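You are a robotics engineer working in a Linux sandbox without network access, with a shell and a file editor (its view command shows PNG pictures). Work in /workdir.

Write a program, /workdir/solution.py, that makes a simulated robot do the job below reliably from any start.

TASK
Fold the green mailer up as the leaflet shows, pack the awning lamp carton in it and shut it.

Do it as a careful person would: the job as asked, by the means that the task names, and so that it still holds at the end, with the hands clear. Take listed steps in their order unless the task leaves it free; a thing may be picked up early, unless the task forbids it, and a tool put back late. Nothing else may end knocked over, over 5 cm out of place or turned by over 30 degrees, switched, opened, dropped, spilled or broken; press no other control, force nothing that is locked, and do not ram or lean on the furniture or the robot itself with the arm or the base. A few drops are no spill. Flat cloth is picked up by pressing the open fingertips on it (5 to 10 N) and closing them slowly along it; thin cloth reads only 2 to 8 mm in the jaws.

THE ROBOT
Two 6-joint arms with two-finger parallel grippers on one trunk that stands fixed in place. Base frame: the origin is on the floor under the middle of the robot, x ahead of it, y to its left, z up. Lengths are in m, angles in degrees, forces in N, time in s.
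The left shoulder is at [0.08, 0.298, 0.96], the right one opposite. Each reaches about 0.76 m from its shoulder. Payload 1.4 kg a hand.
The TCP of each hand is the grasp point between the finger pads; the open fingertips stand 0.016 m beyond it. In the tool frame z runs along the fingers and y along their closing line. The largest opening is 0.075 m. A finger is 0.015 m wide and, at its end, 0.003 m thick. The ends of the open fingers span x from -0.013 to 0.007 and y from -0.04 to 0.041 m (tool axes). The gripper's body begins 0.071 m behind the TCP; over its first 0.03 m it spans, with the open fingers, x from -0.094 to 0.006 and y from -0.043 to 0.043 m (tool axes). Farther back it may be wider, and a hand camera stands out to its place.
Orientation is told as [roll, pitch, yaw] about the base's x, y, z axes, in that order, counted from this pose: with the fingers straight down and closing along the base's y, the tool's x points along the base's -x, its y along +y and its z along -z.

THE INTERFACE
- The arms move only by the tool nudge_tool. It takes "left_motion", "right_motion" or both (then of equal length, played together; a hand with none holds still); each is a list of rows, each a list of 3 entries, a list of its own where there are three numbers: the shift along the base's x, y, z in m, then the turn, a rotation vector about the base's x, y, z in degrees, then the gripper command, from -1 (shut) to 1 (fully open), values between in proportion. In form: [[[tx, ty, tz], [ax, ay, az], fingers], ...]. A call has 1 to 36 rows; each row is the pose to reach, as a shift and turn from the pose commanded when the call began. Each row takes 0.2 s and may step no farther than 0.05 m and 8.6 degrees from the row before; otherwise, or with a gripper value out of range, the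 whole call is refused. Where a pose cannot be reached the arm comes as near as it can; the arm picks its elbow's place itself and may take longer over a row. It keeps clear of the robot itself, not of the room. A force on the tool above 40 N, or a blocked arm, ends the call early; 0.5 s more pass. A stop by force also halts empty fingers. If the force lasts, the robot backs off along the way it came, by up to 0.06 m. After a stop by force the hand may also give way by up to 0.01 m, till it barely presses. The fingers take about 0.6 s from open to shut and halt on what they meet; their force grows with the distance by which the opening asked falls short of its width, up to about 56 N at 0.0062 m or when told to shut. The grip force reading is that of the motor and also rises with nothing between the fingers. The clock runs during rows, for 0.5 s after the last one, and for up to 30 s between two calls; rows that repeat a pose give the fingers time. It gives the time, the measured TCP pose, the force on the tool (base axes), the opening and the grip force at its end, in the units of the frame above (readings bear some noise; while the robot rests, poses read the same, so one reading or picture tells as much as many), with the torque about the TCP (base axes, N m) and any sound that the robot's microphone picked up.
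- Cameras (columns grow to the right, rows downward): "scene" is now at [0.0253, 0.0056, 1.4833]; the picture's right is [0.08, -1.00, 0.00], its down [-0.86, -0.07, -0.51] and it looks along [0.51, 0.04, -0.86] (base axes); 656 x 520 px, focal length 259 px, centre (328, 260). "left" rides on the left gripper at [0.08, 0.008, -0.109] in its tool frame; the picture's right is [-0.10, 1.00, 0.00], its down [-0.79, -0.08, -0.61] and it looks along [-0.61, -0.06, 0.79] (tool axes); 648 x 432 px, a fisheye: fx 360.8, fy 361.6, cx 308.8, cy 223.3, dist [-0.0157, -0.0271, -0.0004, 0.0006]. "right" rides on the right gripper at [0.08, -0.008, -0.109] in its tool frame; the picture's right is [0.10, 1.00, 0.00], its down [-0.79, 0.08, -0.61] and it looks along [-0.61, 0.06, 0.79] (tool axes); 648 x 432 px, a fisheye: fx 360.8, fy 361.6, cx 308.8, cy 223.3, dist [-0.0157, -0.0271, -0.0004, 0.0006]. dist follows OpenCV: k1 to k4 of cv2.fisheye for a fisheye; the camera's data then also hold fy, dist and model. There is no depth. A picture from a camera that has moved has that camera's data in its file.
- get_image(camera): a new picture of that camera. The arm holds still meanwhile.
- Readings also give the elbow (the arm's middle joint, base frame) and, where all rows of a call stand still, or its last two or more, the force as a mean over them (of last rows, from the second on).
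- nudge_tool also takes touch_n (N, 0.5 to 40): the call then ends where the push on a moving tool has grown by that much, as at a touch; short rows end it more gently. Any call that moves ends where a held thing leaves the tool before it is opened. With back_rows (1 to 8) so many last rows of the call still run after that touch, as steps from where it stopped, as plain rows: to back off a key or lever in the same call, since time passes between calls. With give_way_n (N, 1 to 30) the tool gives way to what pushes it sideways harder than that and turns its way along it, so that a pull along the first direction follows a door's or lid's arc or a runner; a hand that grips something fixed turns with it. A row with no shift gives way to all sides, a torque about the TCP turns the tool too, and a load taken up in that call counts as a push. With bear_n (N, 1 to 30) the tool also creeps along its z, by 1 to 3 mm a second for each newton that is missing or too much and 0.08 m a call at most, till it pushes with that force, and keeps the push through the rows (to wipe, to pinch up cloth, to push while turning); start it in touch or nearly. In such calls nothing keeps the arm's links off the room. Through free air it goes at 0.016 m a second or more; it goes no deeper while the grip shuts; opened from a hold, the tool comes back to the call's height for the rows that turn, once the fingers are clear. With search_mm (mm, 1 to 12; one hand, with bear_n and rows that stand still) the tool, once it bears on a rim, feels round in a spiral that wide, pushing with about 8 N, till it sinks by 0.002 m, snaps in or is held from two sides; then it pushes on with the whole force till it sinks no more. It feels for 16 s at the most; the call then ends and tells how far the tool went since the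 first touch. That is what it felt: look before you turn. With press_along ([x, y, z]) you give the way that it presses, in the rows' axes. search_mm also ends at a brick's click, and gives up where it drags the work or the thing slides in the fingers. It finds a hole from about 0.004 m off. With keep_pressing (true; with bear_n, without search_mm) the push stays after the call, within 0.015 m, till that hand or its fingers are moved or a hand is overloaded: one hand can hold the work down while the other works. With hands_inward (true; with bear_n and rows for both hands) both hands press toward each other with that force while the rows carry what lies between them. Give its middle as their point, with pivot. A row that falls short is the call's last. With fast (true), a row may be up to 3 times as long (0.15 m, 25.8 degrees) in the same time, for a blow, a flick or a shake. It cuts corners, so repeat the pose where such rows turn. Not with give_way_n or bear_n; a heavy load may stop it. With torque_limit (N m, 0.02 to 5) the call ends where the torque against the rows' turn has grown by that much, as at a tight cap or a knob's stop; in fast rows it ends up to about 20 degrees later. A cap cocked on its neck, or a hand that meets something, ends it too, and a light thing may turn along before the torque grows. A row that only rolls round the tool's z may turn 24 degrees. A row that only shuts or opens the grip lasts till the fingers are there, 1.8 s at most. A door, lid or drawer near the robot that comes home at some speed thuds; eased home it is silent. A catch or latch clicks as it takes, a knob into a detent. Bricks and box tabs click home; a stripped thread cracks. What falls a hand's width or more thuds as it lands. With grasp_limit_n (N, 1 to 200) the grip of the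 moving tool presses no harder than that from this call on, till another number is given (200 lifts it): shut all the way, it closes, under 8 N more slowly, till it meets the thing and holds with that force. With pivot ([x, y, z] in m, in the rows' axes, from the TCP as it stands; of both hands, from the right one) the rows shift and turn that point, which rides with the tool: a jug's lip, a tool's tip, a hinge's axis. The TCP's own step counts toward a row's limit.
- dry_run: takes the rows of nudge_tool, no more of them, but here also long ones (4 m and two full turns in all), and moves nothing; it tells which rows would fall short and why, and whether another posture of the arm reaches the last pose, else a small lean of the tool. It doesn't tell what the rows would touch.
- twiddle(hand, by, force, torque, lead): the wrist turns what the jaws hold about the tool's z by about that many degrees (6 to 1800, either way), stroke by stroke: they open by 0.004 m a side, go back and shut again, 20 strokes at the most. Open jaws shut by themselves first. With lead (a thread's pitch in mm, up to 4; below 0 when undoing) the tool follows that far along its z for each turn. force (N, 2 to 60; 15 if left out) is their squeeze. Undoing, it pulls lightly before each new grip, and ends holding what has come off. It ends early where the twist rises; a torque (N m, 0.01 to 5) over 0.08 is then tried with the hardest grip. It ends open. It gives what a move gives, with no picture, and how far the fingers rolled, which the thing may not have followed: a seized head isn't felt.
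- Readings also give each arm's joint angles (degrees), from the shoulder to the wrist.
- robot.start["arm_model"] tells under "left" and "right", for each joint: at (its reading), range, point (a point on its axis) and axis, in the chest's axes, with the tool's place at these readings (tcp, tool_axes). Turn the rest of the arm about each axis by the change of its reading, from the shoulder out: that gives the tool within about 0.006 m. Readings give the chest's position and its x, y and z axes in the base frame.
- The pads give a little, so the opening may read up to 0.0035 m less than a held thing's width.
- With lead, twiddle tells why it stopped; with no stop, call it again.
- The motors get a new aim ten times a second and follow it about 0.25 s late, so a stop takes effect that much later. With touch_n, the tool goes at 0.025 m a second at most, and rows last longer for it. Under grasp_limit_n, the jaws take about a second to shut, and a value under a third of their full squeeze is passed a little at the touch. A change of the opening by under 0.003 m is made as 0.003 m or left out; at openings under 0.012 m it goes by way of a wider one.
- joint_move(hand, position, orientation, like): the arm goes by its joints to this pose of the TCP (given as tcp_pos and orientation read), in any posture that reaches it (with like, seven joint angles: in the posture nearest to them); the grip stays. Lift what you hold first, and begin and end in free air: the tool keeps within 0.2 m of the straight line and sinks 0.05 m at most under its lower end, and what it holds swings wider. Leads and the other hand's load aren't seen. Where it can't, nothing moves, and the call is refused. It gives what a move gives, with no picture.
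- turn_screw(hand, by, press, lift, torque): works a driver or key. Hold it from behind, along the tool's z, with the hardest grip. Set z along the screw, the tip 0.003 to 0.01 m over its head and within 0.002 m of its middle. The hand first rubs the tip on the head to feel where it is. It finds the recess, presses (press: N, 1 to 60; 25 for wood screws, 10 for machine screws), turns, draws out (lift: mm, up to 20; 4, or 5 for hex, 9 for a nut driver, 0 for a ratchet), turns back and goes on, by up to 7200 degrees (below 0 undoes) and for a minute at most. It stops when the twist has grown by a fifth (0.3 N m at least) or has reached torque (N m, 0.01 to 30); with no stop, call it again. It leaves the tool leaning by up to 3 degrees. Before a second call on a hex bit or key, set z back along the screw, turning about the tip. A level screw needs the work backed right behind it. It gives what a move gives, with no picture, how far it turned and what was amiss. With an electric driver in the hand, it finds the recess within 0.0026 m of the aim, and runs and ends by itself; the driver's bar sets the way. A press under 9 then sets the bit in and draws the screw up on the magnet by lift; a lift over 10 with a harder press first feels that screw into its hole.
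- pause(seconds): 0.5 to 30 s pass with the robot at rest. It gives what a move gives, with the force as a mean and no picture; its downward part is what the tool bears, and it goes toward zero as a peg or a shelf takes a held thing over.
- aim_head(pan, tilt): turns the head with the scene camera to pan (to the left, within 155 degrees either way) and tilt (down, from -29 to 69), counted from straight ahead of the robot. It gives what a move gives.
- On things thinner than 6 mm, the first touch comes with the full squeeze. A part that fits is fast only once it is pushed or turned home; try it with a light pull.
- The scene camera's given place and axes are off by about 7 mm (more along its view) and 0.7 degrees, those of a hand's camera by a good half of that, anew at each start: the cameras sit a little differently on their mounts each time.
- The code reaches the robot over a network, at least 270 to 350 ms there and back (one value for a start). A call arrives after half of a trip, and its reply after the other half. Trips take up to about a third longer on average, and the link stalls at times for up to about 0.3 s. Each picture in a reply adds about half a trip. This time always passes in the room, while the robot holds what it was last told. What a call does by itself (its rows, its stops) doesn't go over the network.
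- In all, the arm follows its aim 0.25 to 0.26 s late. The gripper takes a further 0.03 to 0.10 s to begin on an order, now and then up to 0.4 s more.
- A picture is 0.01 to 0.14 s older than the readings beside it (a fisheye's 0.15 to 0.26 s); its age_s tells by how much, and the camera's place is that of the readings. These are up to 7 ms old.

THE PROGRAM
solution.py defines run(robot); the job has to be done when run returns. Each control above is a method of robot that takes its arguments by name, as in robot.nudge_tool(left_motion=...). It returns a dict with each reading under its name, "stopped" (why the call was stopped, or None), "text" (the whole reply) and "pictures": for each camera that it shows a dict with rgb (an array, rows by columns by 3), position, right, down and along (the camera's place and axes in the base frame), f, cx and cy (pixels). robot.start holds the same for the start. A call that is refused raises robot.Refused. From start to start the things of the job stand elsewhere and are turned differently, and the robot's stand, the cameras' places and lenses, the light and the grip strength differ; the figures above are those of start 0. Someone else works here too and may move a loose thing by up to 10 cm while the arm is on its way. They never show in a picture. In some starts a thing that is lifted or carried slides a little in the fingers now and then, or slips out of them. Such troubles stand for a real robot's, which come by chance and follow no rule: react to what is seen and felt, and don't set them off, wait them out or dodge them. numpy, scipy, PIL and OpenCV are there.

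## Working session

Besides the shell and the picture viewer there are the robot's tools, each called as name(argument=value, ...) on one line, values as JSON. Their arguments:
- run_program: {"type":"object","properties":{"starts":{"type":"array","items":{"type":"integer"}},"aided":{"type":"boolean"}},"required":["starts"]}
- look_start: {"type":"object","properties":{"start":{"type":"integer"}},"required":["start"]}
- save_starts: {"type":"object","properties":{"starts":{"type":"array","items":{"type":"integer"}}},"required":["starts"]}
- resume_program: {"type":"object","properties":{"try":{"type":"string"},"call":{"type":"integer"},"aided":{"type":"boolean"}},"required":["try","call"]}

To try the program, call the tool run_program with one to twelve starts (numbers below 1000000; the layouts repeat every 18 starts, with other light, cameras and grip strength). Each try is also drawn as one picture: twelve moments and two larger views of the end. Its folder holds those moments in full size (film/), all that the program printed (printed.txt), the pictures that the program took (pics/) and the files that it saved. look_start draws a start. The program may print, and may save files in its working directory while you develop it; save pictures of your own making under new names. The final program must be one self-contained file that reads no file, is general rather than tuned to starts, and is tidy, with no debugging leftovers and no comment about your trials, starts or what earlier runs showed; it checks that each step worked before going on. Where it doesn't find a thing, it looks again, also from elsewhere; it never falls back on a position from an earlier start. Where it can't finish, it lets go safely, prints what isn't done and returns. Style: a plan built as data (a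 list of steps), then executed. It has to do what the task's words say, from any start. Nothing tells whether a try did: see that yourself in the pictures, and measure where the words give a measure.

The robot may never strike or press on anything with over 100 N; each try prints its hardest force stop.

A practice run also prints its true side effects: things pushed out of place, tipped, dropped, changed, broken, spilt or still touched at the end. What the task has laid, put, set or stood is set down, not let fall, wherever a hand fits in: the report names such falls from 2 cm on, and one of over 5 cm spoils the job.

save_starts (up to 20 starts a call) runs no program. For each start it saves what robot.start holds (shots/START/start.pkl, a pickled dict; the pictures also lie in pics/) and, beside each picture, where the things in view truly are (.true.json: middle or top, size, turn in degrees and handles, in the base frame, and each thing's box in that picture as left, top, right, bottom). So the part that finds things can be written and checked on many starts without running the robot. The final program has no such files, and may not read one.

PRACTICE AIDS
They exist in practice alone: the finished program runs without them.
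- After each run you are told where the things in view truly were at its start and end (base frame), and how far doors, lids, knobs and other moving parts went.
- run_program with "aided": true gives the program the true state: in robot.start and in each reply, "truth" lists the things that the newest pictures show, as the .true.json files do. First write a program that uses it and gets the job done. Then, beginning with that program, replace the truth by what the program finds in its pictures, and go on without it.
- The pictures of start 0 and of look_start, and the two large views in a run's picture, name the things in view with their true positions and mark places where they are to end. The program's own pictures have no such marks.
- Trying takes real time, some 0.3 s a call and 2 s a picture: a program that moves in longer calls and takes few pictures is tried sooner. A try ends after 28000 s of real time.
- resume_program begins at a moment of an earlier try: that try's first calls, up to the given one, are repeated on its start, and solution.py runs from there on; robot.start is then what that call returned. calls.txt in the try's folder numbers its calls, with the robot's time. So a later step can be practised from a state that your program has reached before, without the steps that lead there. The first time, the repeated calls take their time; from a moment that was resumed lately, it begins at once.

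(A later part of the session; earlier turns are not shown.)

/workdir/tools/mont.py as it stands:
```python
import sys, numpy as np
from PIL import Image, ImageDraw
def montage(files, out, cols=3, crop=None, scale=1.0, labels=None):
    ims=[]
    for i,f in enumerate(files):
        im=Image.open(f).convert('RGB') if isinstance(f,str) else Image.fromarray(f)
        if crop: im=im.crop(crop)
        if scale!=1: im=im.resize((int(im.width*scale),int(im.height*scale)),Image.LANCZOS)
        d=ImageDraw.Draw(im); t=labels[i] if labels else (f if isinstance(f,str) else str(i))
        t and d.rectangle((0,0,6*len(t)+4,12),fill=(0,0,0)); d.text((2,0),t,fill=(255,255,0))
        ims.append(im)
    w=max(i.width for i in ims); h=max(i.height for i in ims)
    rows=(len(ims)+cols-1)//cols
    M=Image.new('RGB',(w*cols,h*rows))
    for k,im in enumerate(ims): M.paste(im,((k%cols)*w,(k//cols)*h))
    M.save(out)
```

```bash
cd /workdir; wc -l src/*.py exp/dev.py; ls tools; cat /tmp/batch.txt 2>/dev/null | tail -30
```

```text
   161 src/belief.py
    38 src/body.py
    36 src/cam.py
   120 src/carton.py
   362 src/folds.py
   201 src/hands.py
     1 src/head.py
    90 src/job.py
   133 src/kin.py
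   137 src/lid.py
   134 src/model.py
   204 src/motion.py
    48 src/mount.py
   199 src/plan.py
   146 src/route.py
   122 src/sight.py
    36 src/table.py
   107 exp/dev.py
  2275 total
bg.sh
build.sh
bx.sh
dev.py
dry.py
ed.py
fake.py
final.sh
frc.py
kk.py
lg.py
lg.sh
looks.py
many.sh
mm.sh
mont.py
one.py
par.sh
pr.py
rs.sh
scan.py
st.py
sum.sh
t_clear.py
t_clear2.py
t_col.py
t_fit.py
t_force.py
t_layouts.py
t_lean.py
t_mount.py
t_outline.py
t_probe.py
tb.py
tl.sh
top.py
7 ok clicks=2 END {'front': 84, 'back': 84, 'lid': 98, 'flap': 81, 'LW': 101, 'RW': 103} sim 503 r
25 FAIL == 49 pack right  |  right hand out of reach, approached as far as the arm can: rows 13 (right: the arm would | [163] FAILED stopped 417s @191,329,-133 l[-184,98,147]w75 r[30,118,61]w52 lid=12
43 ok clicks=2 END {'front': 84, 'back': 84, 'lid': 10, 'flap': -67, 'LW': 103, 'RW': 100} sim 514 r
61 ok clicks=2 END {'front': 84, 'back': 84, 'lid': 98, 'flap': 81, 'LW': 102, 'RW': 104} sim 500 r
79 FAIL == 51 close_lid left  |  right hand out of reach, approached as far as the arm can: rows 13 (right: out of reach  | [170] FAILED stopped 447s @494,112,-95 tilt(43, 139) l[-28,-129,165]w11 r[112,21,113]w0 
97 FAIL == 51 close_lid left  |  left hand out of reach, approached as far as the arm can: rows 19 (left: out of reach [1 | [166] FAILED stopped 435s @378,154,-104 l[-143,-559,449]w12 r[236,-39,151]w75 
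115 ok clicks=2 END {'front': 84, 'back': 84, 'lid': 98, 'flap': 81, 'LW': 104, 'RW': 105} sim 505 r
133 ok clicks=2 END {'front': 84, 'back': 84, 'lid': 88, 'flap': 87, 'LW': 103, 'RW': 103} sim 502 r
151 ok clicks=2 END {'front': 84, 'back': 84, 'lid': 98, 'flap': 81, 'LW': 102, 'RW': 105} sim 500 r
169 ok clicks=2 END {'front': 84, 'back': 84, 'lid': 98, 'flap': 81, 'LW': 103, 'RW': 104} sim 505 r
187 FAIL == 51 close_lid left  |  left hand out of reach, approached as far as the arm can: rows 20 (left: out of reach [- | [169] FAILED stopped 441s @378,150,-104 l[148,-358,477]w11 r[242,-39,148]w75 
205 ok clicks=2 END {'front': 84, 'back': 84, 'lid': 98, 'flap': 81, 'LW': 103, 'RW': 103} sim 504 r
```

```bash
cd /workdir; cat src/plan.py src/job.py
```

```text
def survey(job):
    """Finds the things with the head's camera, and learns the cameras' errors from a first look of each hand."""
    for arm in job.arms.values():
        park(job, arm)
    for pan, tilt in ((0, 58), (-25, 54), (25, 54), (0, 42), (0, 68)):
        job.note(job.robot.aim_head(pan=pan, tilt=tilt))
        view = job.view()
        mailer, seen = search(view, table_map(view, view.colours.evidence[MAILER]), MAILER, FLAT, job.box, 180)
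        covered = silhouette(view, MAILER, carried(mailer, FLAT))
        if seen > 0.6 and view.colours.wood.mean() > 0.01:
            evidence = Table(view, covered).evidence(view, CARTON)
            carton, seen = search(view, evidence, CARTON, CARTON_FACES, place_at(0.55, 0, 0) @ CARTON_LYING, 90)
        if seen > 0.6:
            break
    expect(seen > 0.6, "the mailer or the carton is not to be seen")
    covered += silhouette(view, CARTON, carried(carton, CARTON_FACES))
    job.table = Table(view, covered)
    job.put(MAILER_AT, mailer, 0.03)
    job.put(CARTON_AT, carton, 0.03)
    job.belief.absorb(view)
    job.recall()
    for arm in job.arms.values():
        stand_by(job, arm)
        job.look(arm)
    job.belief.set_camera(view)
    job.table = Table(view, covered)


# Where the hands work beside the blank, and where the table must bear it and the fingers.
HAND_SPOTS = np.array([(u, v, 0) for u, v in both_halves([(END_U, 0), (0.17, 0.093)])])
BORNE = np.array([(u, v, 0) for u, v in both_halves([(END_U + 0.012, 0), (0.05, -LID_V - 0.012)])])


def from_work(job, points):
    """How far points lie outside the room that the work needs, from where the blank is to where it is folded up."""
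    points, places = points * (1, 1, 0) + TABLE * UP, [job.box, *job.places]
    passed = [blend(places[0], places[1], 0.5), *places]
    local = np.vstack([apply(inverse(T), points) for T in passed])
    spots = np.vstack([apply(T, HAND_SPOTS) for T in job.places])
    return min(MAILER.clearance(FLAT, local).min() - 0.03, np.linalg.norm(points[:, None] - spots, axis=2).min() - 0.1)


def work_places(job, side):
    """For the arm of one side as the nearer one: how poor the best places for the work are; where the blank can lie flat;
    and where it is folded up once its lid is off the table."""
    table, s = job.table, MIRROR[side]
    raised = np.vstack([apply(M, MAILER.rings[name]) for name, M in fold({"back": 36}).items()])
    blank = np.vstack([MAILER.points[::3], HAND_SPOTS * 1.08])
    options = sorted((((x - 0.41) / 0.03) ** 2 + ((y - 0.17) / 0.04) ** 2 + (turn_by / 12) ** 2, x, -s * y, turn_by - 90)
                     for x in np.arange(0.41, 0.5, 0.01) for y in np.arange(0.09, 0.26, 0.01) for turn_by in range(-25, 26, 5))
    best = np.inf, None, None
    for cost, *where in options:
        if cost > best[0]:
            break
        T = place_at(*where)
        nearer = [T @ pose(p=-d * AWAY) for d in np.arange(0.04 if table.from_edge(apply(T, -0.1 * AWAY[None])) > 0.02 else 0, 0.116, 0.005)]
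        flat = next((F for F in nearer if table.from_leaflet(apply(F, MAILER.rings["flap"])).min() > 0.008), nearer[-1])
        lacking = vec(0.015 - min(table.from_others(apply(P, blank)) for P in (T, flat)), 0.015 - table.from_leaflet(apply(T, raised)).min(),
                      0.012 - table.from_edge(apply(T, BORNE)), 0.012 - table.from_edge(apply(flat, BORNE[[0, 3]])))
        cost += np.sum((np.maximum(lacking, 0) / 0.003) ** 2)
        if cost < best[0]:
            best = cost, flat, T
    return best[0] + ((best[2][1, 3] - job.box[1, 3]) / 0.15) ** 2, *best[1:]


class Step:
    """An action of one arm. A step with a goal is left out while that holds, and is checked by a look afterward."""

    def __init__(self, action, arm, *arguments, goal=None, tries=2):
        self.action, self.arm, self.arguments, self.goal, self.tries = action, arm, arguments, goal, tries


def make_plan(job):
    """The stages of the job, each with its steps. The near arm is the one on whose side the mailer is folded."""
    places = {side: work_places(job, side) for side in SIDES}
    near = job.arms[min(SIDES, key=lambda side: places[side][0])]
    far, s = job.other(near), MIRROR[near.side]
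    job.places = flat, work = places[near.side][1:]
    packer = min((near, far), key=lambda arm: np.linalg.norm(arm_base(arm.side) - job.carton[:3, 3]) - 0.15 * (arm is far))
    trace('plan', near.side, packer.side, round(places[near.side][0], 1), [(*T[:2, 3].round(3).tolist(), round(bearing(T))) for T in job.places])

    def bent(name, least):
        return lambda: job.angle[name] > least

    def lies_at(T, distance=0.025, degrees=6):
        return lambda: close_to(job.box, T, distance, degrees)

    def moved(arm, x, y, turn_by, press):
        T = place_at(x, -s * y, -90 - s * turn_by)
        return Step(move_box, arm, T, press, goal=lambda: lies_at(T)() and arm.holding)

    def started(side, name):
        return Step(pry, near, f"{side} {name}", goal=bent(f"{side} {name}", 7), tries=4)

    def locked(arm, clicks):
        return Step(lock_wall, arm, clicks, goal=lambda: arm.side + " inner" in job.belief.fixed)

    def back_ear(arm, u):
        return [started(arm.side, "back ear"), Step(stand_by, arm), Step(hold_blank, job.other(arm), u, 0.05),
                Step(fold_back_ear, arm, goal=bent(arm.side + " back ear", 72)), Step(stand_by, job.other(arm))]

    def front_ear(arm):
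        return [front_held(job.other(arm)), Step(fold_front_ear, arm, goal=bent(arm.side + " front ear", 68)),
                Step(fold_outer_wall, arm, goal=bent(arm.side + " outer", 30)), Step(stand_by, arm)]

    def front_held(arm):
        return Step(hold_front, arm, goal=lambda: arm.holding)

    cleared = Step(set_aside, packer, goal=lambda: from_work(job, apply(job.carton, CARTON_POINTS)) > 0, tries=4)
    laid_out = [cleared, Step(park, far), started(near.side, "back ear"), Step(drag, near, near.side + " back ear", flat, goal=lies_at(flat))]
    return [
        ("lay the blank out and start its side panels",
         [*laid_out, started(near.side, "inner"), started(far.side, "back ear"), started(far.side, "inner")]),
        ("crease the near back ear", back_ear(near, 0.03)),
        ("crease the far back ear", back_ear(far, 0.02)),
        ("raise the back wall",
         [Step(hold_blank, far, 0.05, -0.03), Step(raise_back, near, 0, goal=bent("back", 15)),
          Step(raise_back, near, 30, goal=bent("back", 35)), Step(let_go, far), Step(park, far)]),
        ("draw the blank to the work place",
         [cleared, started(near.side, "inner"), Step(drag, near, near.side + " inner", work, goal=lies_at(work, 0.02, 5))]),
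        ("raise the front wall", [Step(raise_front, far, goal=bent("front", 68), tries=1), Step(stand_by, far)]),
        ("fold the far front ear in", [*front_ear(far), Step(release_front, near), Step(stand_by, near)]),
        ("fold the near front ear in", front_ear(near)[:-1]),
        ("roll the far side wall in",
         [front_held(far), Step(stand_back, near), Step(set_front, far, tries=1), Step(ease_back, near, tries=1), locked(far, 2),
          Step(unpinch, near)]),
        ("roll the near side wall in",
         [Step(take_wall, far, goal=lambda: gripping(far)), locked(near, 4), Step(unpinch, near), Step(press_top, near), Step(stand_by, near)]),
        ("fold the near wing",
         [moved(far, 0.39, 0.17, 24, 3), Step(unpinch, far), Step(press_top, far), Step(hold_box, far, {"lid": 2, near.side + " wing": 120}),
          Step(fold_wing, near, goal=bent(near.side + " wing", 85)), Step(stand_by, far)]),
        ("fold the tuck flap and the far wing",
         [moved(near, 0.37, 0.14, -18, 11), Step(fold_flap, far, goal=bent("flap", 30)),
          Step(fold_wing, far, goal=bent(far.side + " wing", 85), tries=3), Step(stand_by, far), Step(unpinch, near), Step(stand_by, near)]),
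        ("pack the carton", [Step(pack, packer, goal=lambda: not job.belief.carton_on_table, tries=5)]),
        ("shut the lid", [Step(close_lid, near, goal=bent("lid", 80), tries=1)]),
    ]


def do_step(job, step):
    for job.attempt in range(step.tries):
        if step.goal and step.goal():
            return
        trace('==', step.action.__name__, step.arm.side[0], *[a for a in step.arguments if isinstance(a, str)])
        try:
            step.action(job, step.arm, *step.arguments)
            if not step.goal:
                return
        except Failed as failure:
            print(f"{step.action.__name__}: {failure}")
            withdraw(job, step.arm)
            job.belief.take_back()
        job.look(step.arm)
    expect(step.goal and step.goal(), f"{step.action.__name__} has not worked")


def recover(job):
    """Frees both hands and looks at the mailer anew."""
    for arm in job.arms.values():
        withdraw(job, arm)
    job.look()
    for arm in job.arms.values():
        try:
            stand_by(job, arm)
        except Failed:
            withdraw(job, arm)
    job.belief.question(name for name in CREASES if "top" not in name)
    job.look(*job.arms.values())


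def do_stage(job, title, stage, rounds=3):
    """Tells whether a stage got done; after a failure it is begun again with free hands."""
    for _ in range(rounds):
        try:
            for step in stage:
                do_step(job, step)
            return True
        except Failed as failure:
            print(f"{title}: {failure}")
            recover(job)
    return False


def run(robot):
    job = Job(robot)
    try:
        survey(job)
        plan = make_plan(job)
        while plan and do_stage(job, *plan[0]):
            plan.pop(0)
        print("Not done: " + "; ".join(title for title, _ in plan) if plan else "The mailer is folded, packed and shut.")
        for arm in job.arms.values():
            park(job, arm)
    except (Failed, robot.Refused) as failure:
        print(f"Given up: {failure}")
        for arm in job.arms.values():
            withdraw(job, arm)


class Failed(Exception):
    """A step has not done what it should."""


def expect(holds, otherwise):
    if not holds:
        raise Failed(otherwise)


class Job(Rig):
    """The robot with what it believes: the poses of the mailer (`box`) and the carton, and the creases' angles.
    Ways are given in the mailer's frame."""

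    def __init__(self, robot):
        super().__init__(robot)
        self.mounts = {side: fit_mount(View(robot.start["pictures"][side]), side, arm.opening) for side, arm in self.arms.items()}
        self.belief, self.angle, self.table, self.places, self.attempt = Belief(), {}, None, [], 0
        self.put(MAILER_AT, place_at(0.35, 0, -90))

    def recall(self):
        self.box, self.carton = self.belief.mailer(), self.belief.carton()
        self.angle.update(self.belief.angles())
        for arm in self.arms.values():
            arm.offset = self.belief.offset(arm.side)

    def put(self, at, T, spread=0.01):
        self.belief.put(at, T, spread)
        self.recall()

    def bend(self, angles, spread=10):
        for name, angle in angles.items():
            self.belief.bend(name, angle, spread)
        self.recall()

    def fix(self, angles):
        for name, angle in angles.items():
            self.belief.fix(name, angle)
        self.recall()

    def view(self, side=None):
        """A new picture from a hand, or from the head."""
        picture = self.note(self.robot.get_image(camera=side or "scene"))["pictures"][side or "scene"]
        if side:
            self.belief.repose(side, self.arms[side].joints)
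        view = View(picture, side, self.arms[side].joints, self.mounts[side]) if side else View(picture)
        self.belief.set_camera(view)
        return view

    def look(self, *arms):
        """Brings the belief up to date with the head's camera and some hands'; tells whether the things are where they were."""
        views = [self.view(), *(self.view(arm.side) for arm in arms)]
        held = any(arm.holding for arm in self.arms.values())
        moved = not held and self.find_again(views[0], MAILER_AT, MAILER, fold(self.angle), self.box, 30e-4)
        if self.belief.carton_on_table:
            moved |= self.find_again(views[0], CARTON_AT, CARTON, CARTON_FACES, self.carton, 6e-4)
        self.belief.loosen()
        self.belief.scan(views)
        for view in views:
            self.belief.absorb(view)
        self.recall()
        return not moved

    def find_again(self, view, at, shape, faces, T, least):
        """Searches for a thing if more than some area of its colour shows where it is not believed to be."""
        evidence = self.table.evidence(view, shape)
        showing = ndimage.binary_opening(evidence > 0.7, np.ones((2, 2)))

        def stray(T):
            return np.sum(showing * (1 - grown(shadow(view.T[:3, 3], shape, carried(T, faces)), 0.012))) * CELL ** 2

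        found = search(view, evidence, shape, faces, T, 90)[0] if stray(T) > least else T
        moved = stray(found) < stray(T) - 0.7 * least and not close_to(found, T, 0.018, 8)
        if moved:
            self.put(at, found)
        return moved

    def now(self, arm):
        return arm.wanted().carried(inverse(self.box))

    def measured(self, arm):
        return inverse(self.box) @ arm.measured()

    def tries(self, arm, *ways, step=FAST, grip=None):
        """Takes a hand through some ways; tells whether it got through."""
        return self.move({arm: [w.but(pace=min(w.pace, step)).carried(self.box) for w in ways]}, grip)

    def go(self, arm, *ways, **how):
        expect(self.tries(arm, *ways, **how), f"the {arm.side} hand was stopped")
```

```bash
cd /workdir; cat src/model.py src/motion.py src/route.py
```

```text
# The mailer's frame: origin on the table under the middle of its floor, u to the right, v toward the lid, z up.
UP, RIGHT, AWAY = vec(0, 0, 1), vec(1, 0, 0), vec(0, 1, 0)
TABLE, CARD = 0.74, 0.003
HALF_U, HALF_V, WALL = 0.1083, 0.0665, 0.063
EAR_U, WING_U, TOP_U, INNER_U, END_U = 0.105, 0.0965, 0.1713, 0.1782, 0.2392
LID_V, FLAP_V, END_V = 0.1294, 0.2591, 0.3153


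def both_halves(points):
    return points + [(-u, v) for u, v in points[::-1]]


def make_panels():
    """name: (parent, point on the crease, direction of the crease, outline in the flat blank)"""
    panels = {
        "floor": (None, (0, 0), (1, 0), both_halves([(HALF_U, -HALF_V), (HALF_U, HALF_V)])),
        "front": ("floor", (0, -HALF_V), (-1, 0), both_halves(
            [(0.003, -0.119), (0.008, -0.1225), (0.0108, -LID_V), (EAR_U, -LID_V), (EAR_U, -HALF_V)])),
        "back": ("floor", (0, HALF_V), (1, 0), both_halves([(EAR_U, HALF_V), (EAR_U, LID_V)])),
        "lid": ("back", (0, LID_V), (1, 0), both_halves([(WING_U, LID_V), (WING_U, FLAP_V)])),
        "flap": ("lid", (0, FLAP_V), (1, 0), both_halves(
            [(0.0925, FLAP_V), (0.0918, 0.299), (0.0888, 0.3065), (0.083, 0.3122), (0.075, END_V)])),
    }
    ear = [(EAR_U, 0.0695), (0.162, 0.0695), (0.1674, 0.0745), (0.1674, 0.1118), (0.145, 0.1243), (EAR_U, 0.1272)]
    wing = [(WING_U, 0.133), (0.106, 0.1343), (0.1175, 0.1408), (0.131, 0.155), (0.141, 0.170), (0.1507, 0.188),
            (0.1507, 0.233), (WING_U, 0.2527)]
    for side, s in MIRROR.items():
        def add(name, parent, crease, outline):
            panels[f"{side} {name}"] = (parent, (s * crease, 0), (0, -s), [(s * u, v) for u, v in outline])
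        add("front ear", "front", EAR_U, [(u, -v) for u, v in ear])
        add("back ear", "back", EAR_U, ear)
        add("outer", "floor", HALF_U, [(HALF_U, -HALF_V), (TOP_U, -HALF_V), (TOP_U, HALF_V), (HALF_U, HALF_V)])
        add("top", f"{side} outer", TOP_U, [(TOP_U, -0.0635), (INNER_U, -0.0635), (INNER_U, 0.0635), (TOP_U, 0.0635)])
        add("inner", f"{side} top", INNER_U, [(INNER_U, -0.0632), (END_U, -0.0602), (END_U, 0.0602), (INNER_U, 0.0632)])
        add("wing", "lid", WING_U, wing)
    return panels


PANELS = make_panels()


def fold(angles):
    """Where each panel of the flat blank gets to, for crease angles in degrees."""
    placed = {"floor": np.eye(4)}
    for name, (parent, point, axis, _) in PANELS.items():
        if parent:
            R, pivot = turn(vec(*axis, 0) * np.radians(angles.get(name, 0.0))), vec(*point, CARD / 2)
            placed[name] = placed[parent] @ pose(R, pivot - R @ pivot)
    return placed


def crease(name, angles={}):
    """A panel's crease in the mailer's frame: a point on it, and its direction."""
    parent, point, axis, _ = PANELS[name]
    M = fold(angles)[parent]
    return apply(M, vec(*point, CARD / 2)), M[:3, :3] @ vec(*axis, 0)


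def lineage(name):
    return [name, *lineage(PANELS[name][0])] if name else []


def place_at(x, y, yaw):
    """A pose on the table."""
    return pose(rz(np.radians(yaw)), (x, y, TABLE))


def close_to(A, B, distance, degrees):
    return gap(A, B)[0] < distance and gap(A, B)[1] < np.radians(degrees)


def bearing(T):
    return np.degrees(np.arctan2(T[1, 0], T[0, 0]))


class Shape:
    """Flat faces of one thickness, each given by its outline in its own frame.
    Points are strung along the outlines, each with its face, its outward direction and whether the edge is a cut one."""

    def __init__(self, outlines, thickness=0.0):
        self.names, self.thickness, self.rings, self.planes = list(outlines), thickness, {}, {}
        points, outward, face = [], [], []
        for k, (name, outline) in enumerate(outlines.items()):
            corners, ring = np.array(outline, float), []
            sense = np.sign(cv2.contourArea(np.float32(corners), True))
            for a, b in zip(corners, np.roll(corners, -1, 0)):
                n, d = max(1, round(np.linalg.norm(b - a) / 0.005)), unit(b - a)
                points += [(*(a + (b - a) * (i + 0.5) / n), thickness / 2) for i in range(n)]
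                ring += [(*(a + (b - a) * i / n), thickness / 2) for i in range(0, n, 3)]
                outward += [sense * vec(d[1], -d[0], 0)] * n
                face += [k] * n
            hull = cv2.convexHull(np.float32(corners))[:, 0].astype(float)
            normals = np.array([unit((d[1], -d[0])) for d in np.roll(hull, -1, 0) - hull])
            self.rings[name], self.planes[name] = np.array(ring), (normals, np.sum(normals * hull, 1))
        self.points, self.outward, self.face = np.array(points), np.array(outward), np.array(face)
        self.cut = np.all([self.beside(name, self.points + 0.001 * self.outward) > 0 for name in outlines], 0) & (thickness > 0)

    def beside(self, name, points):
        """How far outside a face's outline points in its own frame lie; below 0 on the face."""
        normals, offsets = self.planes[name]
        return (points[:, :2] @ normals.T - offsets).max(1)

    def clearance(self, placed, points):
        """How far points lie from the nearest face."""
        local = {name: apply(inverse(M), points) for name, M in placed.items()}
        return np.min([np.hypot(np.maximum(self.beside(name, p), 0), p[:, 2] - self.thickness / 2)
                       for name, p in local.items()], 0) - self.thickness / 2


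def rectangle(x, y):
    return [(-x / 2, -y / 2), (x / 2, -y / 2), (x / 2, y / 2), (-x / 2, y / 2)]


def box_clearance(T, size, points):
    """How far points lie from a block of that size about a pose."""
    outside = np.abs(apply(inverse(T), points)) - np.asarray(size) / 2
    return np.linalg.norm(np.maximum(outside, 0), axis=1) + np.minimum(outside.max(1), 0)


def carried(T, placed):
    return {name: T @ M for name, M in placed.items()}


CARTON_SIZE = vec(0.13, 0.052, 0.032)
CARTON_LYING = pose(p=CARTON_SIZE * UP / 2)
CARTON_POINTS = np.array([(x, y, z) for x in (-1, -0.5, 0, 0.5, 1) for y in (-1, 1) for z in (-1, 1)]) * CARTON_SIZE / 2
CARTON_FACES = {(k, s): pose(np.roll(np.eye(3), -k - 1, 1), s * np.eye(3)[k] * CARTON_SIZE / 2) for k in range(3) for s in (-1, 1)}
LEAFLET_FACES = {"board": pose(rx(np.radians(60))) @ pose(p=(0, 0.15, 0))}
MAILER = Shape({name: panel[3] for name, panel in PANELS.items()}, CARD)
CARTON = Shape({(k, s): rectangle(*np.roll(CARTON_SIZE, -k - 1)[:2]) for k, s in CARTON_FACES})
LEAFLET = Shape({"board": rectangle(0.42, 0.3)})
CREASES, FLAT = MAILER.names[1:], fold({})


OPEN, TIP = 0.075, 0.0155
FAST, STEADY, GENTLE = 0.047, 0.015, 0.004
JOINT_FRICTION = np.radians([0.4, 0.88, 0.95, 1.05, 0.95, 1.0])
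JOINT_STIFFNESS = vec(75, 75, 75, 13, 13, 10)


class Way:
    """A point on a hand's way: the tool's pose, the opening, the force and moment with which the fingertips push,
    and the longest row by which it is approached."""

    def __init__(self, T, opening, push=(0, 0, 0), twist=(0, 0, 0), pace=FAST):
        self.T, self.opening, self.push, self.twist, self.pace = T, opening, vec(*push), vec(*twist), pace

    def carried(self, M):
        return self.but(T=M @ self.T, push=M[:3, :3] @ self.push, twist=M[:3, :3] @ self.twist)

    def but(self, shift=(0, 0, 0), **changes):
        return Way(**{**vars(self), "T": pose(p=shift) @ self.T, **changes})

    def toward(self, other, t):
        opening = other.opening and (1 - t) * self.opening + t * other.opening
        return Way(blend(self.T, other.T, t), opening, (1 - t) * self.push + t * other.push, (1 - t) * self.twist + t * other.twist)


def way(tip, R, opening, finger=None, **more):
    """The fingertips' middle at `tip`, or the inner edge of the end of the finger that lies toward `finger`."""
    across = 0 if finger is None else np.sign(R[:, 1] @ finger) * opening / 2
    return Way(pose(R, tip - R @ vec(0, across, TIP)), opening, **more)


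def leaning(toward, degrees, camera):
    """Tool axes with the wrist leaning from the vertical toward a level direction."""
    a = np.radians(degrees)
    return aim(-np.sin(a) * unit(toward) - np.cos(a) * UP, camera)


def about(point, axis, degrees):
    R = turn(unit(axis) * np.radians(degrees))
    return pose(R, point - R @ point)


def steps(a, b, size):
    return np.linspace(a, b, int(np.ceil(abs(b - a) / size)) + 1)[1:]


def along(w, distance):
    return w.but(shift=distance * w.T[:3, 2])


def slack(w):
    return w.but(push=(0, 0, 0), twist=(0, 0, 0))


def parts(pairs, length, degrees):
    """Into how many parts the moves between pairs of poses must be cut to be that short."""
    return max(int(max(d / length, np.degrees(a) / degrees)) + 1 for d, a in (gap(A, B) for A, B in pairs))


# A commanded pose and opening, and by how much the joints are commanded beyond where they are wanted.
Row = namedtuple("Row", "T opening bias")


class Arm:
    """One arm: what it was told, what it reads, and how its true joint angles differ from those."""

    def __init__(self, side, reply):
        self.side, self.out = side, MIRROR[side] * RIGHT
        self.offset, self.holding, self.load = np.zeros(6), None, None
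        self.note(reply)
        self.asked = self.opening
        self.restart()

    def note(self, reply):
        self.reading, self.opening = read_pose(reply, self.side), reply[self.side + "_opening"]
        self.joints = solve(self.side, self.reading)[0]

    def restart(self):
        """After a stop the commanded pose is the measured one."""
        self.command, self.want, self.aim, self.adrift = self.reading, self.joints, self.joints, False
        self.lead, self.push, self.twist = np.zeros(6), np.zeros(3), np.zeros(3)

    def catch_up(self, bias):
        """Infers from the readings what the arm is commanded to."""
        self.want, self.push, self.twist, self.aim = self.joints, np.zeros(3), np.zeros(3), self.joints + bias
        self.command = forward(self.side, self.aim)

    def measured(self):
        return forward(self.side, self.joints + self.offset)

    def wanted(self):
        return Way(forward(self.side, self.want + self.offset), self.asked, self.push, self.twist)

    def keep_holding(self):
        self.holding = self.want, self.push, self.twist

    def row_for(self, goal):
        """What to command so that the soft joints, against their friction, bring the tool to the goal."""
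        q = np.clip(solve(self.side, goal.T)[0] - self.offset, JOINT_LOW, JOINT_HIGH)
        self.lead = np.clip(self.lead + (q - self.want) / np.radians(0.25), -1, 1)
        self.want, self.asked, self.push, self.twist = q, goal.opening, goal.push, goal.twist
        self.aim = np.clip(q + JOINT_FRICTION * self.lead + self.strain(q, goal), JOINT_LOW, JOINT_HIGH)
        return Row(forward(self.side, self.aim), goal.opening, self.aim - q)

    def strain(self, q, goal):
        """How far the joints yield under the push of a way."""
        wrench = np.r_[goal.push, goal.twist + np.cross(TIP * goal.T[:3, 2], goal.push)]
        return jacobian(self.side, q).T @ wrench / JOINT_STIFFNESS if wrench.any() else 0.0


class Rig:
    """The robot's two arms, and the clicks that it has heard."""

    def __init__(self, robot):
        self.robot, self.reply, self.clicks = robot, robot.start, 0
        self.arms = {side: Arm(side, robot.start) for side in SIDES}

    def note(self, reply):
        self.clicks += str(reply.get("heard")).count("click")
        if "left_opening" in reply:
            self.reply = reply
            for arm in self.arms.values():
                arm.note(reply)
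        return reply

    def other(self, arm):
        return self.arms["left" if arm.side == "right" else "right"]

    def pause(self, seconds):
        self.note(self.robot.pause(seconds=seconds))

    def renew_holds(self, busy):
        """A hand that holds the work down loses its push when either arm is stopped."""
        for arm in self.arms.values():
            if arm not in busy and arm.holding and not arm.push.any():
                want, push, twist = arm.holding
                T = forward(arm.side, want + arm.offset)
                self.send(self.in_reach([{arm: arm.row_for(Way(T, arm.asked, t * push, t * twist))} for t in (0.3, 0.6, 0.85, 1)]))

    def move(self, ways, grip=None):
        """Takes each arm through its list of ways, given in the base frame; tells whether it got through."""
        self.renew_holds(ways)
        paths, rows = [[arm.wanted(), *path] for arm, path in ways.items()], []
        for k in range(len(paths[0]) - 1):
            n = parts([(path[k].T, path[k + 1].T) for path in paths], min(path[k + 1].pace for path in paths), 8)
            rows += [{arm: arm.row_for(path[k].toward(path[k + 1], (i + 1) / n)) for arm, path in zip(ways, paths)} for i in range(n)]
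        for _ in range(len(rows) // 30 + 5):
            rows = self.in_reach(rows)
            self.send(rows[:36], grip)
            rows = self.still_to_do(rows)
            if not rows:
                return rows is not None
        for arm in ways:
            arm.catch_up(arm.lead * JOINT_FRICTION)
        return False

    @staticmethod
    def in_reach(rows):
        """The rows with others put between them where they lie too far apart."""
        fine, last = [], {arm: arm.command for arm in rows[0]}
        for row in rows:
            n = parts([(last[arm], r.T) for arm, r in row.items()], 0.049, 8.4)
            fine += [{arm: r._replace(T=blend(last[arm], r.T, (i + 1) / n)) for arm, r in row.items()} for i in range(n)]
            last = {arm: r.T for arm, r in row.items()}
        return fine

    def send(self, rows, grip=None):
        motions = {"grasp_limit_n": grip} if grip else {}
        for arm in rows[0]:
            C, arm.command = arm.command, rows[-1][arm].T
            motions[arm.side + "_motion"] = [
                [(T[:3, 3] - C[:3, 3]).tolist(), np.degrees(rotvec(T[:3, :3] @ C[:3, :3].T)).tolist(),
                 float(np.clip(2 * opening / OPEN - 1, -1, 1))] for T, opening, _ in (row[arm] for row in rows)]
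        if self.note(self.robot.nudge_tool(**motions))["stopped"]:
            for arm in self.arms.values():
                arm.command = arm.reading
                if arm not in rows[0]:
                    arm.restart()

    def still_to_do(self, rows):
        """The rows that are left after a call, or None where it has ended too badly to go on.
        It is harmless if card slips from jaws that are not meant to grip it, or if a row falls a little short."""
        stopped, text = self.reply["stopped"], self.reply["text"]
        slipped = re.search(r"row (\d+) \((\w+) hand\): the held thing left", stopped or "")
        short = re.search(r"(\w+) hand out of reach.*?row (\d+).*short by ([\d.]+) m and ([\d.]+) deg", text)
        if slipped and self.arms[slipped[2]] in rows[0] and rows[int(slipped[1]) - 1][self.arms[slipped[2]]].opening > 0.004:
            self.renew_holds(rows[0])
            return rows[int(slipped[1]) - 1:]
        if stopped:
            for arm in rows[0]:
                arm.restart()
            return None
        if not short:
            return rows[36:]
        row = rows[int(short[2]) - 1]
        for arm, r in row.items():
            arm.adrift |= arm.side == short[1]
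            arm.command = forward(arm.side, arm.joints + r.bias) if arm.side == short[1] else r.T
        if float(short[3]) < 0.012 and float(short[4]) < 7:
            return rows[int(short[2]):]
        for arm, r in row.items():
            arm.catch_up(r.bias)
        return None


def postures_of(job, arm, w):
    """The joint angles that an arm truly has at a way, and those that it is told."""
    q = solve(arm.side, job.box @ w.T)[0]
    return q, q - arm.offset + arm.strain(q, w.carried(job.box))


def room(job, arm, w, placed=None, whole=False, partner=None):
    """How much room an arm has at a way: to its joints' limits, the robot's body, the other arm and the things."""
    other, turning = job.other(arm), solve(arm.side, job.box @ w.T)[1]
    q, told = postures_of(job, arm, w)
    centres, as_told = balls(arm.side, q, w.opening), balls(arm.side, told, w.opening)
    theirs = postures_of(job, other, partner) if partner else (other.joints + other.offset, other.aim)
    radius = BALL_RADIUS - (0 if whole else WORKING)
    found = [0.15 * min(turning, (told - JOINT_LOW).min(), (JOINT_HIGH - told).min(), 1.35 - abs(q[4])),
             0.05 * (min(q[2], told[2]) + np.pi / 2 - FOREARM_BEND - 0.25),
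             body_clearance(arm.side, as_told), (centres[:, 2] - radius - TABLE).min(),
             *[arm_clearance(a, balls(other.side, b, (partner or other).opening)) for a, b in zip((centres, as_told), theirs)]]
    if job.table:
        found.append((job.table.from_leaflet(centres) - BALL_RADIUS).min())
    if job.belief.carton_on_table:
        found.append((box_clearance(job.carton, CARTON_SIZE, centres) - radius).min() + 0.008)
    if placed:
        found.append((MAILER.clearance(placed, apply(inverse(job.box), centres)) - radius).min())
    if placed and arm.load is not None:
        found.append(min(MAILER.clearance(placed, apply(w.T, arm.load)).min() + 0.005, apply(w.T, arm.load)[:, 2].min()))
    return min(found)


def best_of(options, rooms_of, need=0.012):
    """The first option that leaves room enough everywhere, else the one that leaves most."""
    best, most = None, -np.inf
    for option in options:
        least = np.inf
        for free in rooms_of(option):
            least = min(least, free)
            if least <= most:
                break
        if least > most:
            best, most = option, least
        if most >= need:
            break
    if most < 0.003: trace('option', len(options), round(most, 3))
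    return best


def first_with_room(job, arm, options, make, need=0.012):
    """`make` gives an option's ways, each with the crease angles that have changed by then."""
    return best_of(options, lambda o: (room(job, arm, w, fold({**job.angle, **angles})) for w, angles in make(o)), need)


def by_joints(job, arm, a, b):
    """Ways from one way to another with the tool's place going straight and the wrist's joints turning evenly."""
    qa, qb = (solve(arm.side, job.box @ w.T)[0] for w in (a, b))
    count = int(max(gap(a.T, b.T)[0] / 0.045, np.abs(qb - qa).max() / 0.135)) + 1
    return [Way(pose(job.box[:3, :3].T @ forward(arm.side, qa + t * (qb - qa))[:3, :3], a.toward(b, t).T[:3, 3]),
                a.toward(b, t).opening) for t in np.arange(1, count + 1) / count]


def travel(job, arm, goal):
    """Takes the hand through free air, by the shortest of some detours that keeps it clear of everything."""
    if goal.opening < arm.opening - 0.01 and arm.load is None:
        job.go(arm, slack(job.now(arm)).but(opening=goal.opening), grip=200)
    here, placed = slack(job.now(arm)), fold(job.angle)

    def lifted(w, height, shift):
        return w.but(shift=UP * max(0, height - w.T[2, 3]) + shift)

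    shifts = [vec(0, 0, 0), -0.05 * AWAY, 0.07 * arm.out - 0.03 * AWAY, 0.04 * AWAY]
    routes = [[here, lifted(here, h, a), lifted(goal, h, b), goal] for h in (0.08, 0.12, 0.16, 0.2, 0.25) for a in shifts for b in shifts]
    routes.sort(key=lambda r: sum(gap(a.T, b.T)[0] for a, b in zip(r, r[1:])))
    direct = by_joints(job, arm, here, goal)
    for offset in sorted(np.random.default_rng(0).normal(0, 0.09, (120, 3)), key=np.linalg.norm):
        between = lifted(direct[len(direct) // 2], 0.1, vec(*offset[:2], abs(offset[2])))
        routes.append([here, lifted(here, 0.08, 0), between, lifted(goal, 0.08, 0), goal])
    ends = [(w.T[:3, 3], room(job, arm, w, placed, True)) for w in (here, goal)]
    best, most = None, -np.inf
    for route in routes:
        path, spare = [w for a, b in zip(route, route[1:]) for w in by_joints(job, arm, a, b)], 0.0
        for w in path:
            need = min([0.025] + [free - 0.002 + 0.15 * np.linalg.norm(w.T[:3, 3] - p) for p, free in ends])
            spare = min(spare, room(job, arm, w, placed, True) - need)
            if spare <= most:
                break
        if spare > most:
            best, most = path, spare
        if most > -0.001:
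            break
    if most < -0.003: trace('travel spare', round(most, 3), [round(f, 3) for _, f in ends])
    job.go(arm, *best)
    if arm.adrift:
        arm.catch_up(arm.lead * JOINT_FRICTION)
        arm.adrift = False


def arrive(job, arm, goal, *creases):
    """Travels to where a piece of work begins, and looks at it from there, above all at some creases."""
    travel(job, arm, goal)
    job.belief.question(creases)
    expect(job.look(arm), "something has been moved")


def park(job, arm):
    R = leaning(vec(-1, 0, 0), 0, vec(-1, 0, 0))
    travel(job, arm, way(vec(0.23, -0.52 * MIRROR[arm.side], 0.94), R, OPEN).carried(inverse(job.box)))


def let_go(job, arm):
    """Lifts a hand that has pressed the mailer down."""
    arm.holding, here = None, job.now(arm)
    free = slack(here)
    tops = [free.but(shift=h * UP + d * (arm.out - AWAY)) for h in (0.12, 0.09, 0.06) for d in (0, 0.02)]
    job.go(arm, here.but(push=0.5 * here.push), free, free.but(shift=0.03 * UP), first_with_room(job, arm, tops, lambda w: [(w, {})]))


def unpinch(job, arm):
    arm.holding, held = None, job.now(arm)
    here = slack(held).but(T=job.measured(arm))
    loose = here.but(opening=0.03)
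    job.go(arm, held.toward(here, 0.5), here.but(push=-UP), loose, loose, along(loose, -0.06).but(shift=0.02 * UP), grip=200)
    trace('let go')


def stand_by(job, arm):
    """Takes a hand aside, out of the other's way."""
    if arm.holding:
        let_go(job, arm)
    places = [way(u * arm.out + v * AWAY + 0.15 * UP, leaning(arm.out - AWAY, lean, k * arm.out - AWAY), OPEN)
              for u in (0.24, 0.32) for lean, k in ((25, 0.3), (10, 0.3), (25, 1.5)) for v in (-0.04, 0, 0.04, 0.08, 0.14, -0.1)]
    travel(job, arm, first_with_room(job, arm, places, lambda w: [(w, {})], 0.025))


def withdraw(job, arm):
    """Lets go of whatever a hand may have, and draws it back along its fingers."""
    arm.holding = None
    here = slack(job.now(arm)).but(T=job.measured(arm))
    loose = here.but(opening=min(OPEN, arm.opening + 0.016))
    backs = [along(loose, -d).but(shift=h * UP) for d, h in ((0.05, 0.02), (0.03, 0.04), (0.01, 0.05), (0, 0))]
    job.tries(arm, here, loose, loose, first_with_room(job, arm, backs, lambda w: [(w, {})], 0.004), step=0.015, grip=200)


def give(job, arm, w, direction):
    """How far the soft joints let the tool yield for each newton from a direction."""
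    J = jacobian(arm.side, solve(arm.side, job.box @ w.T)[0])[:3]
    return np.linalg.norm((J / JOINT_STIFFNESS) @ J.T @ job.box[:3, :3] @ direction)
```

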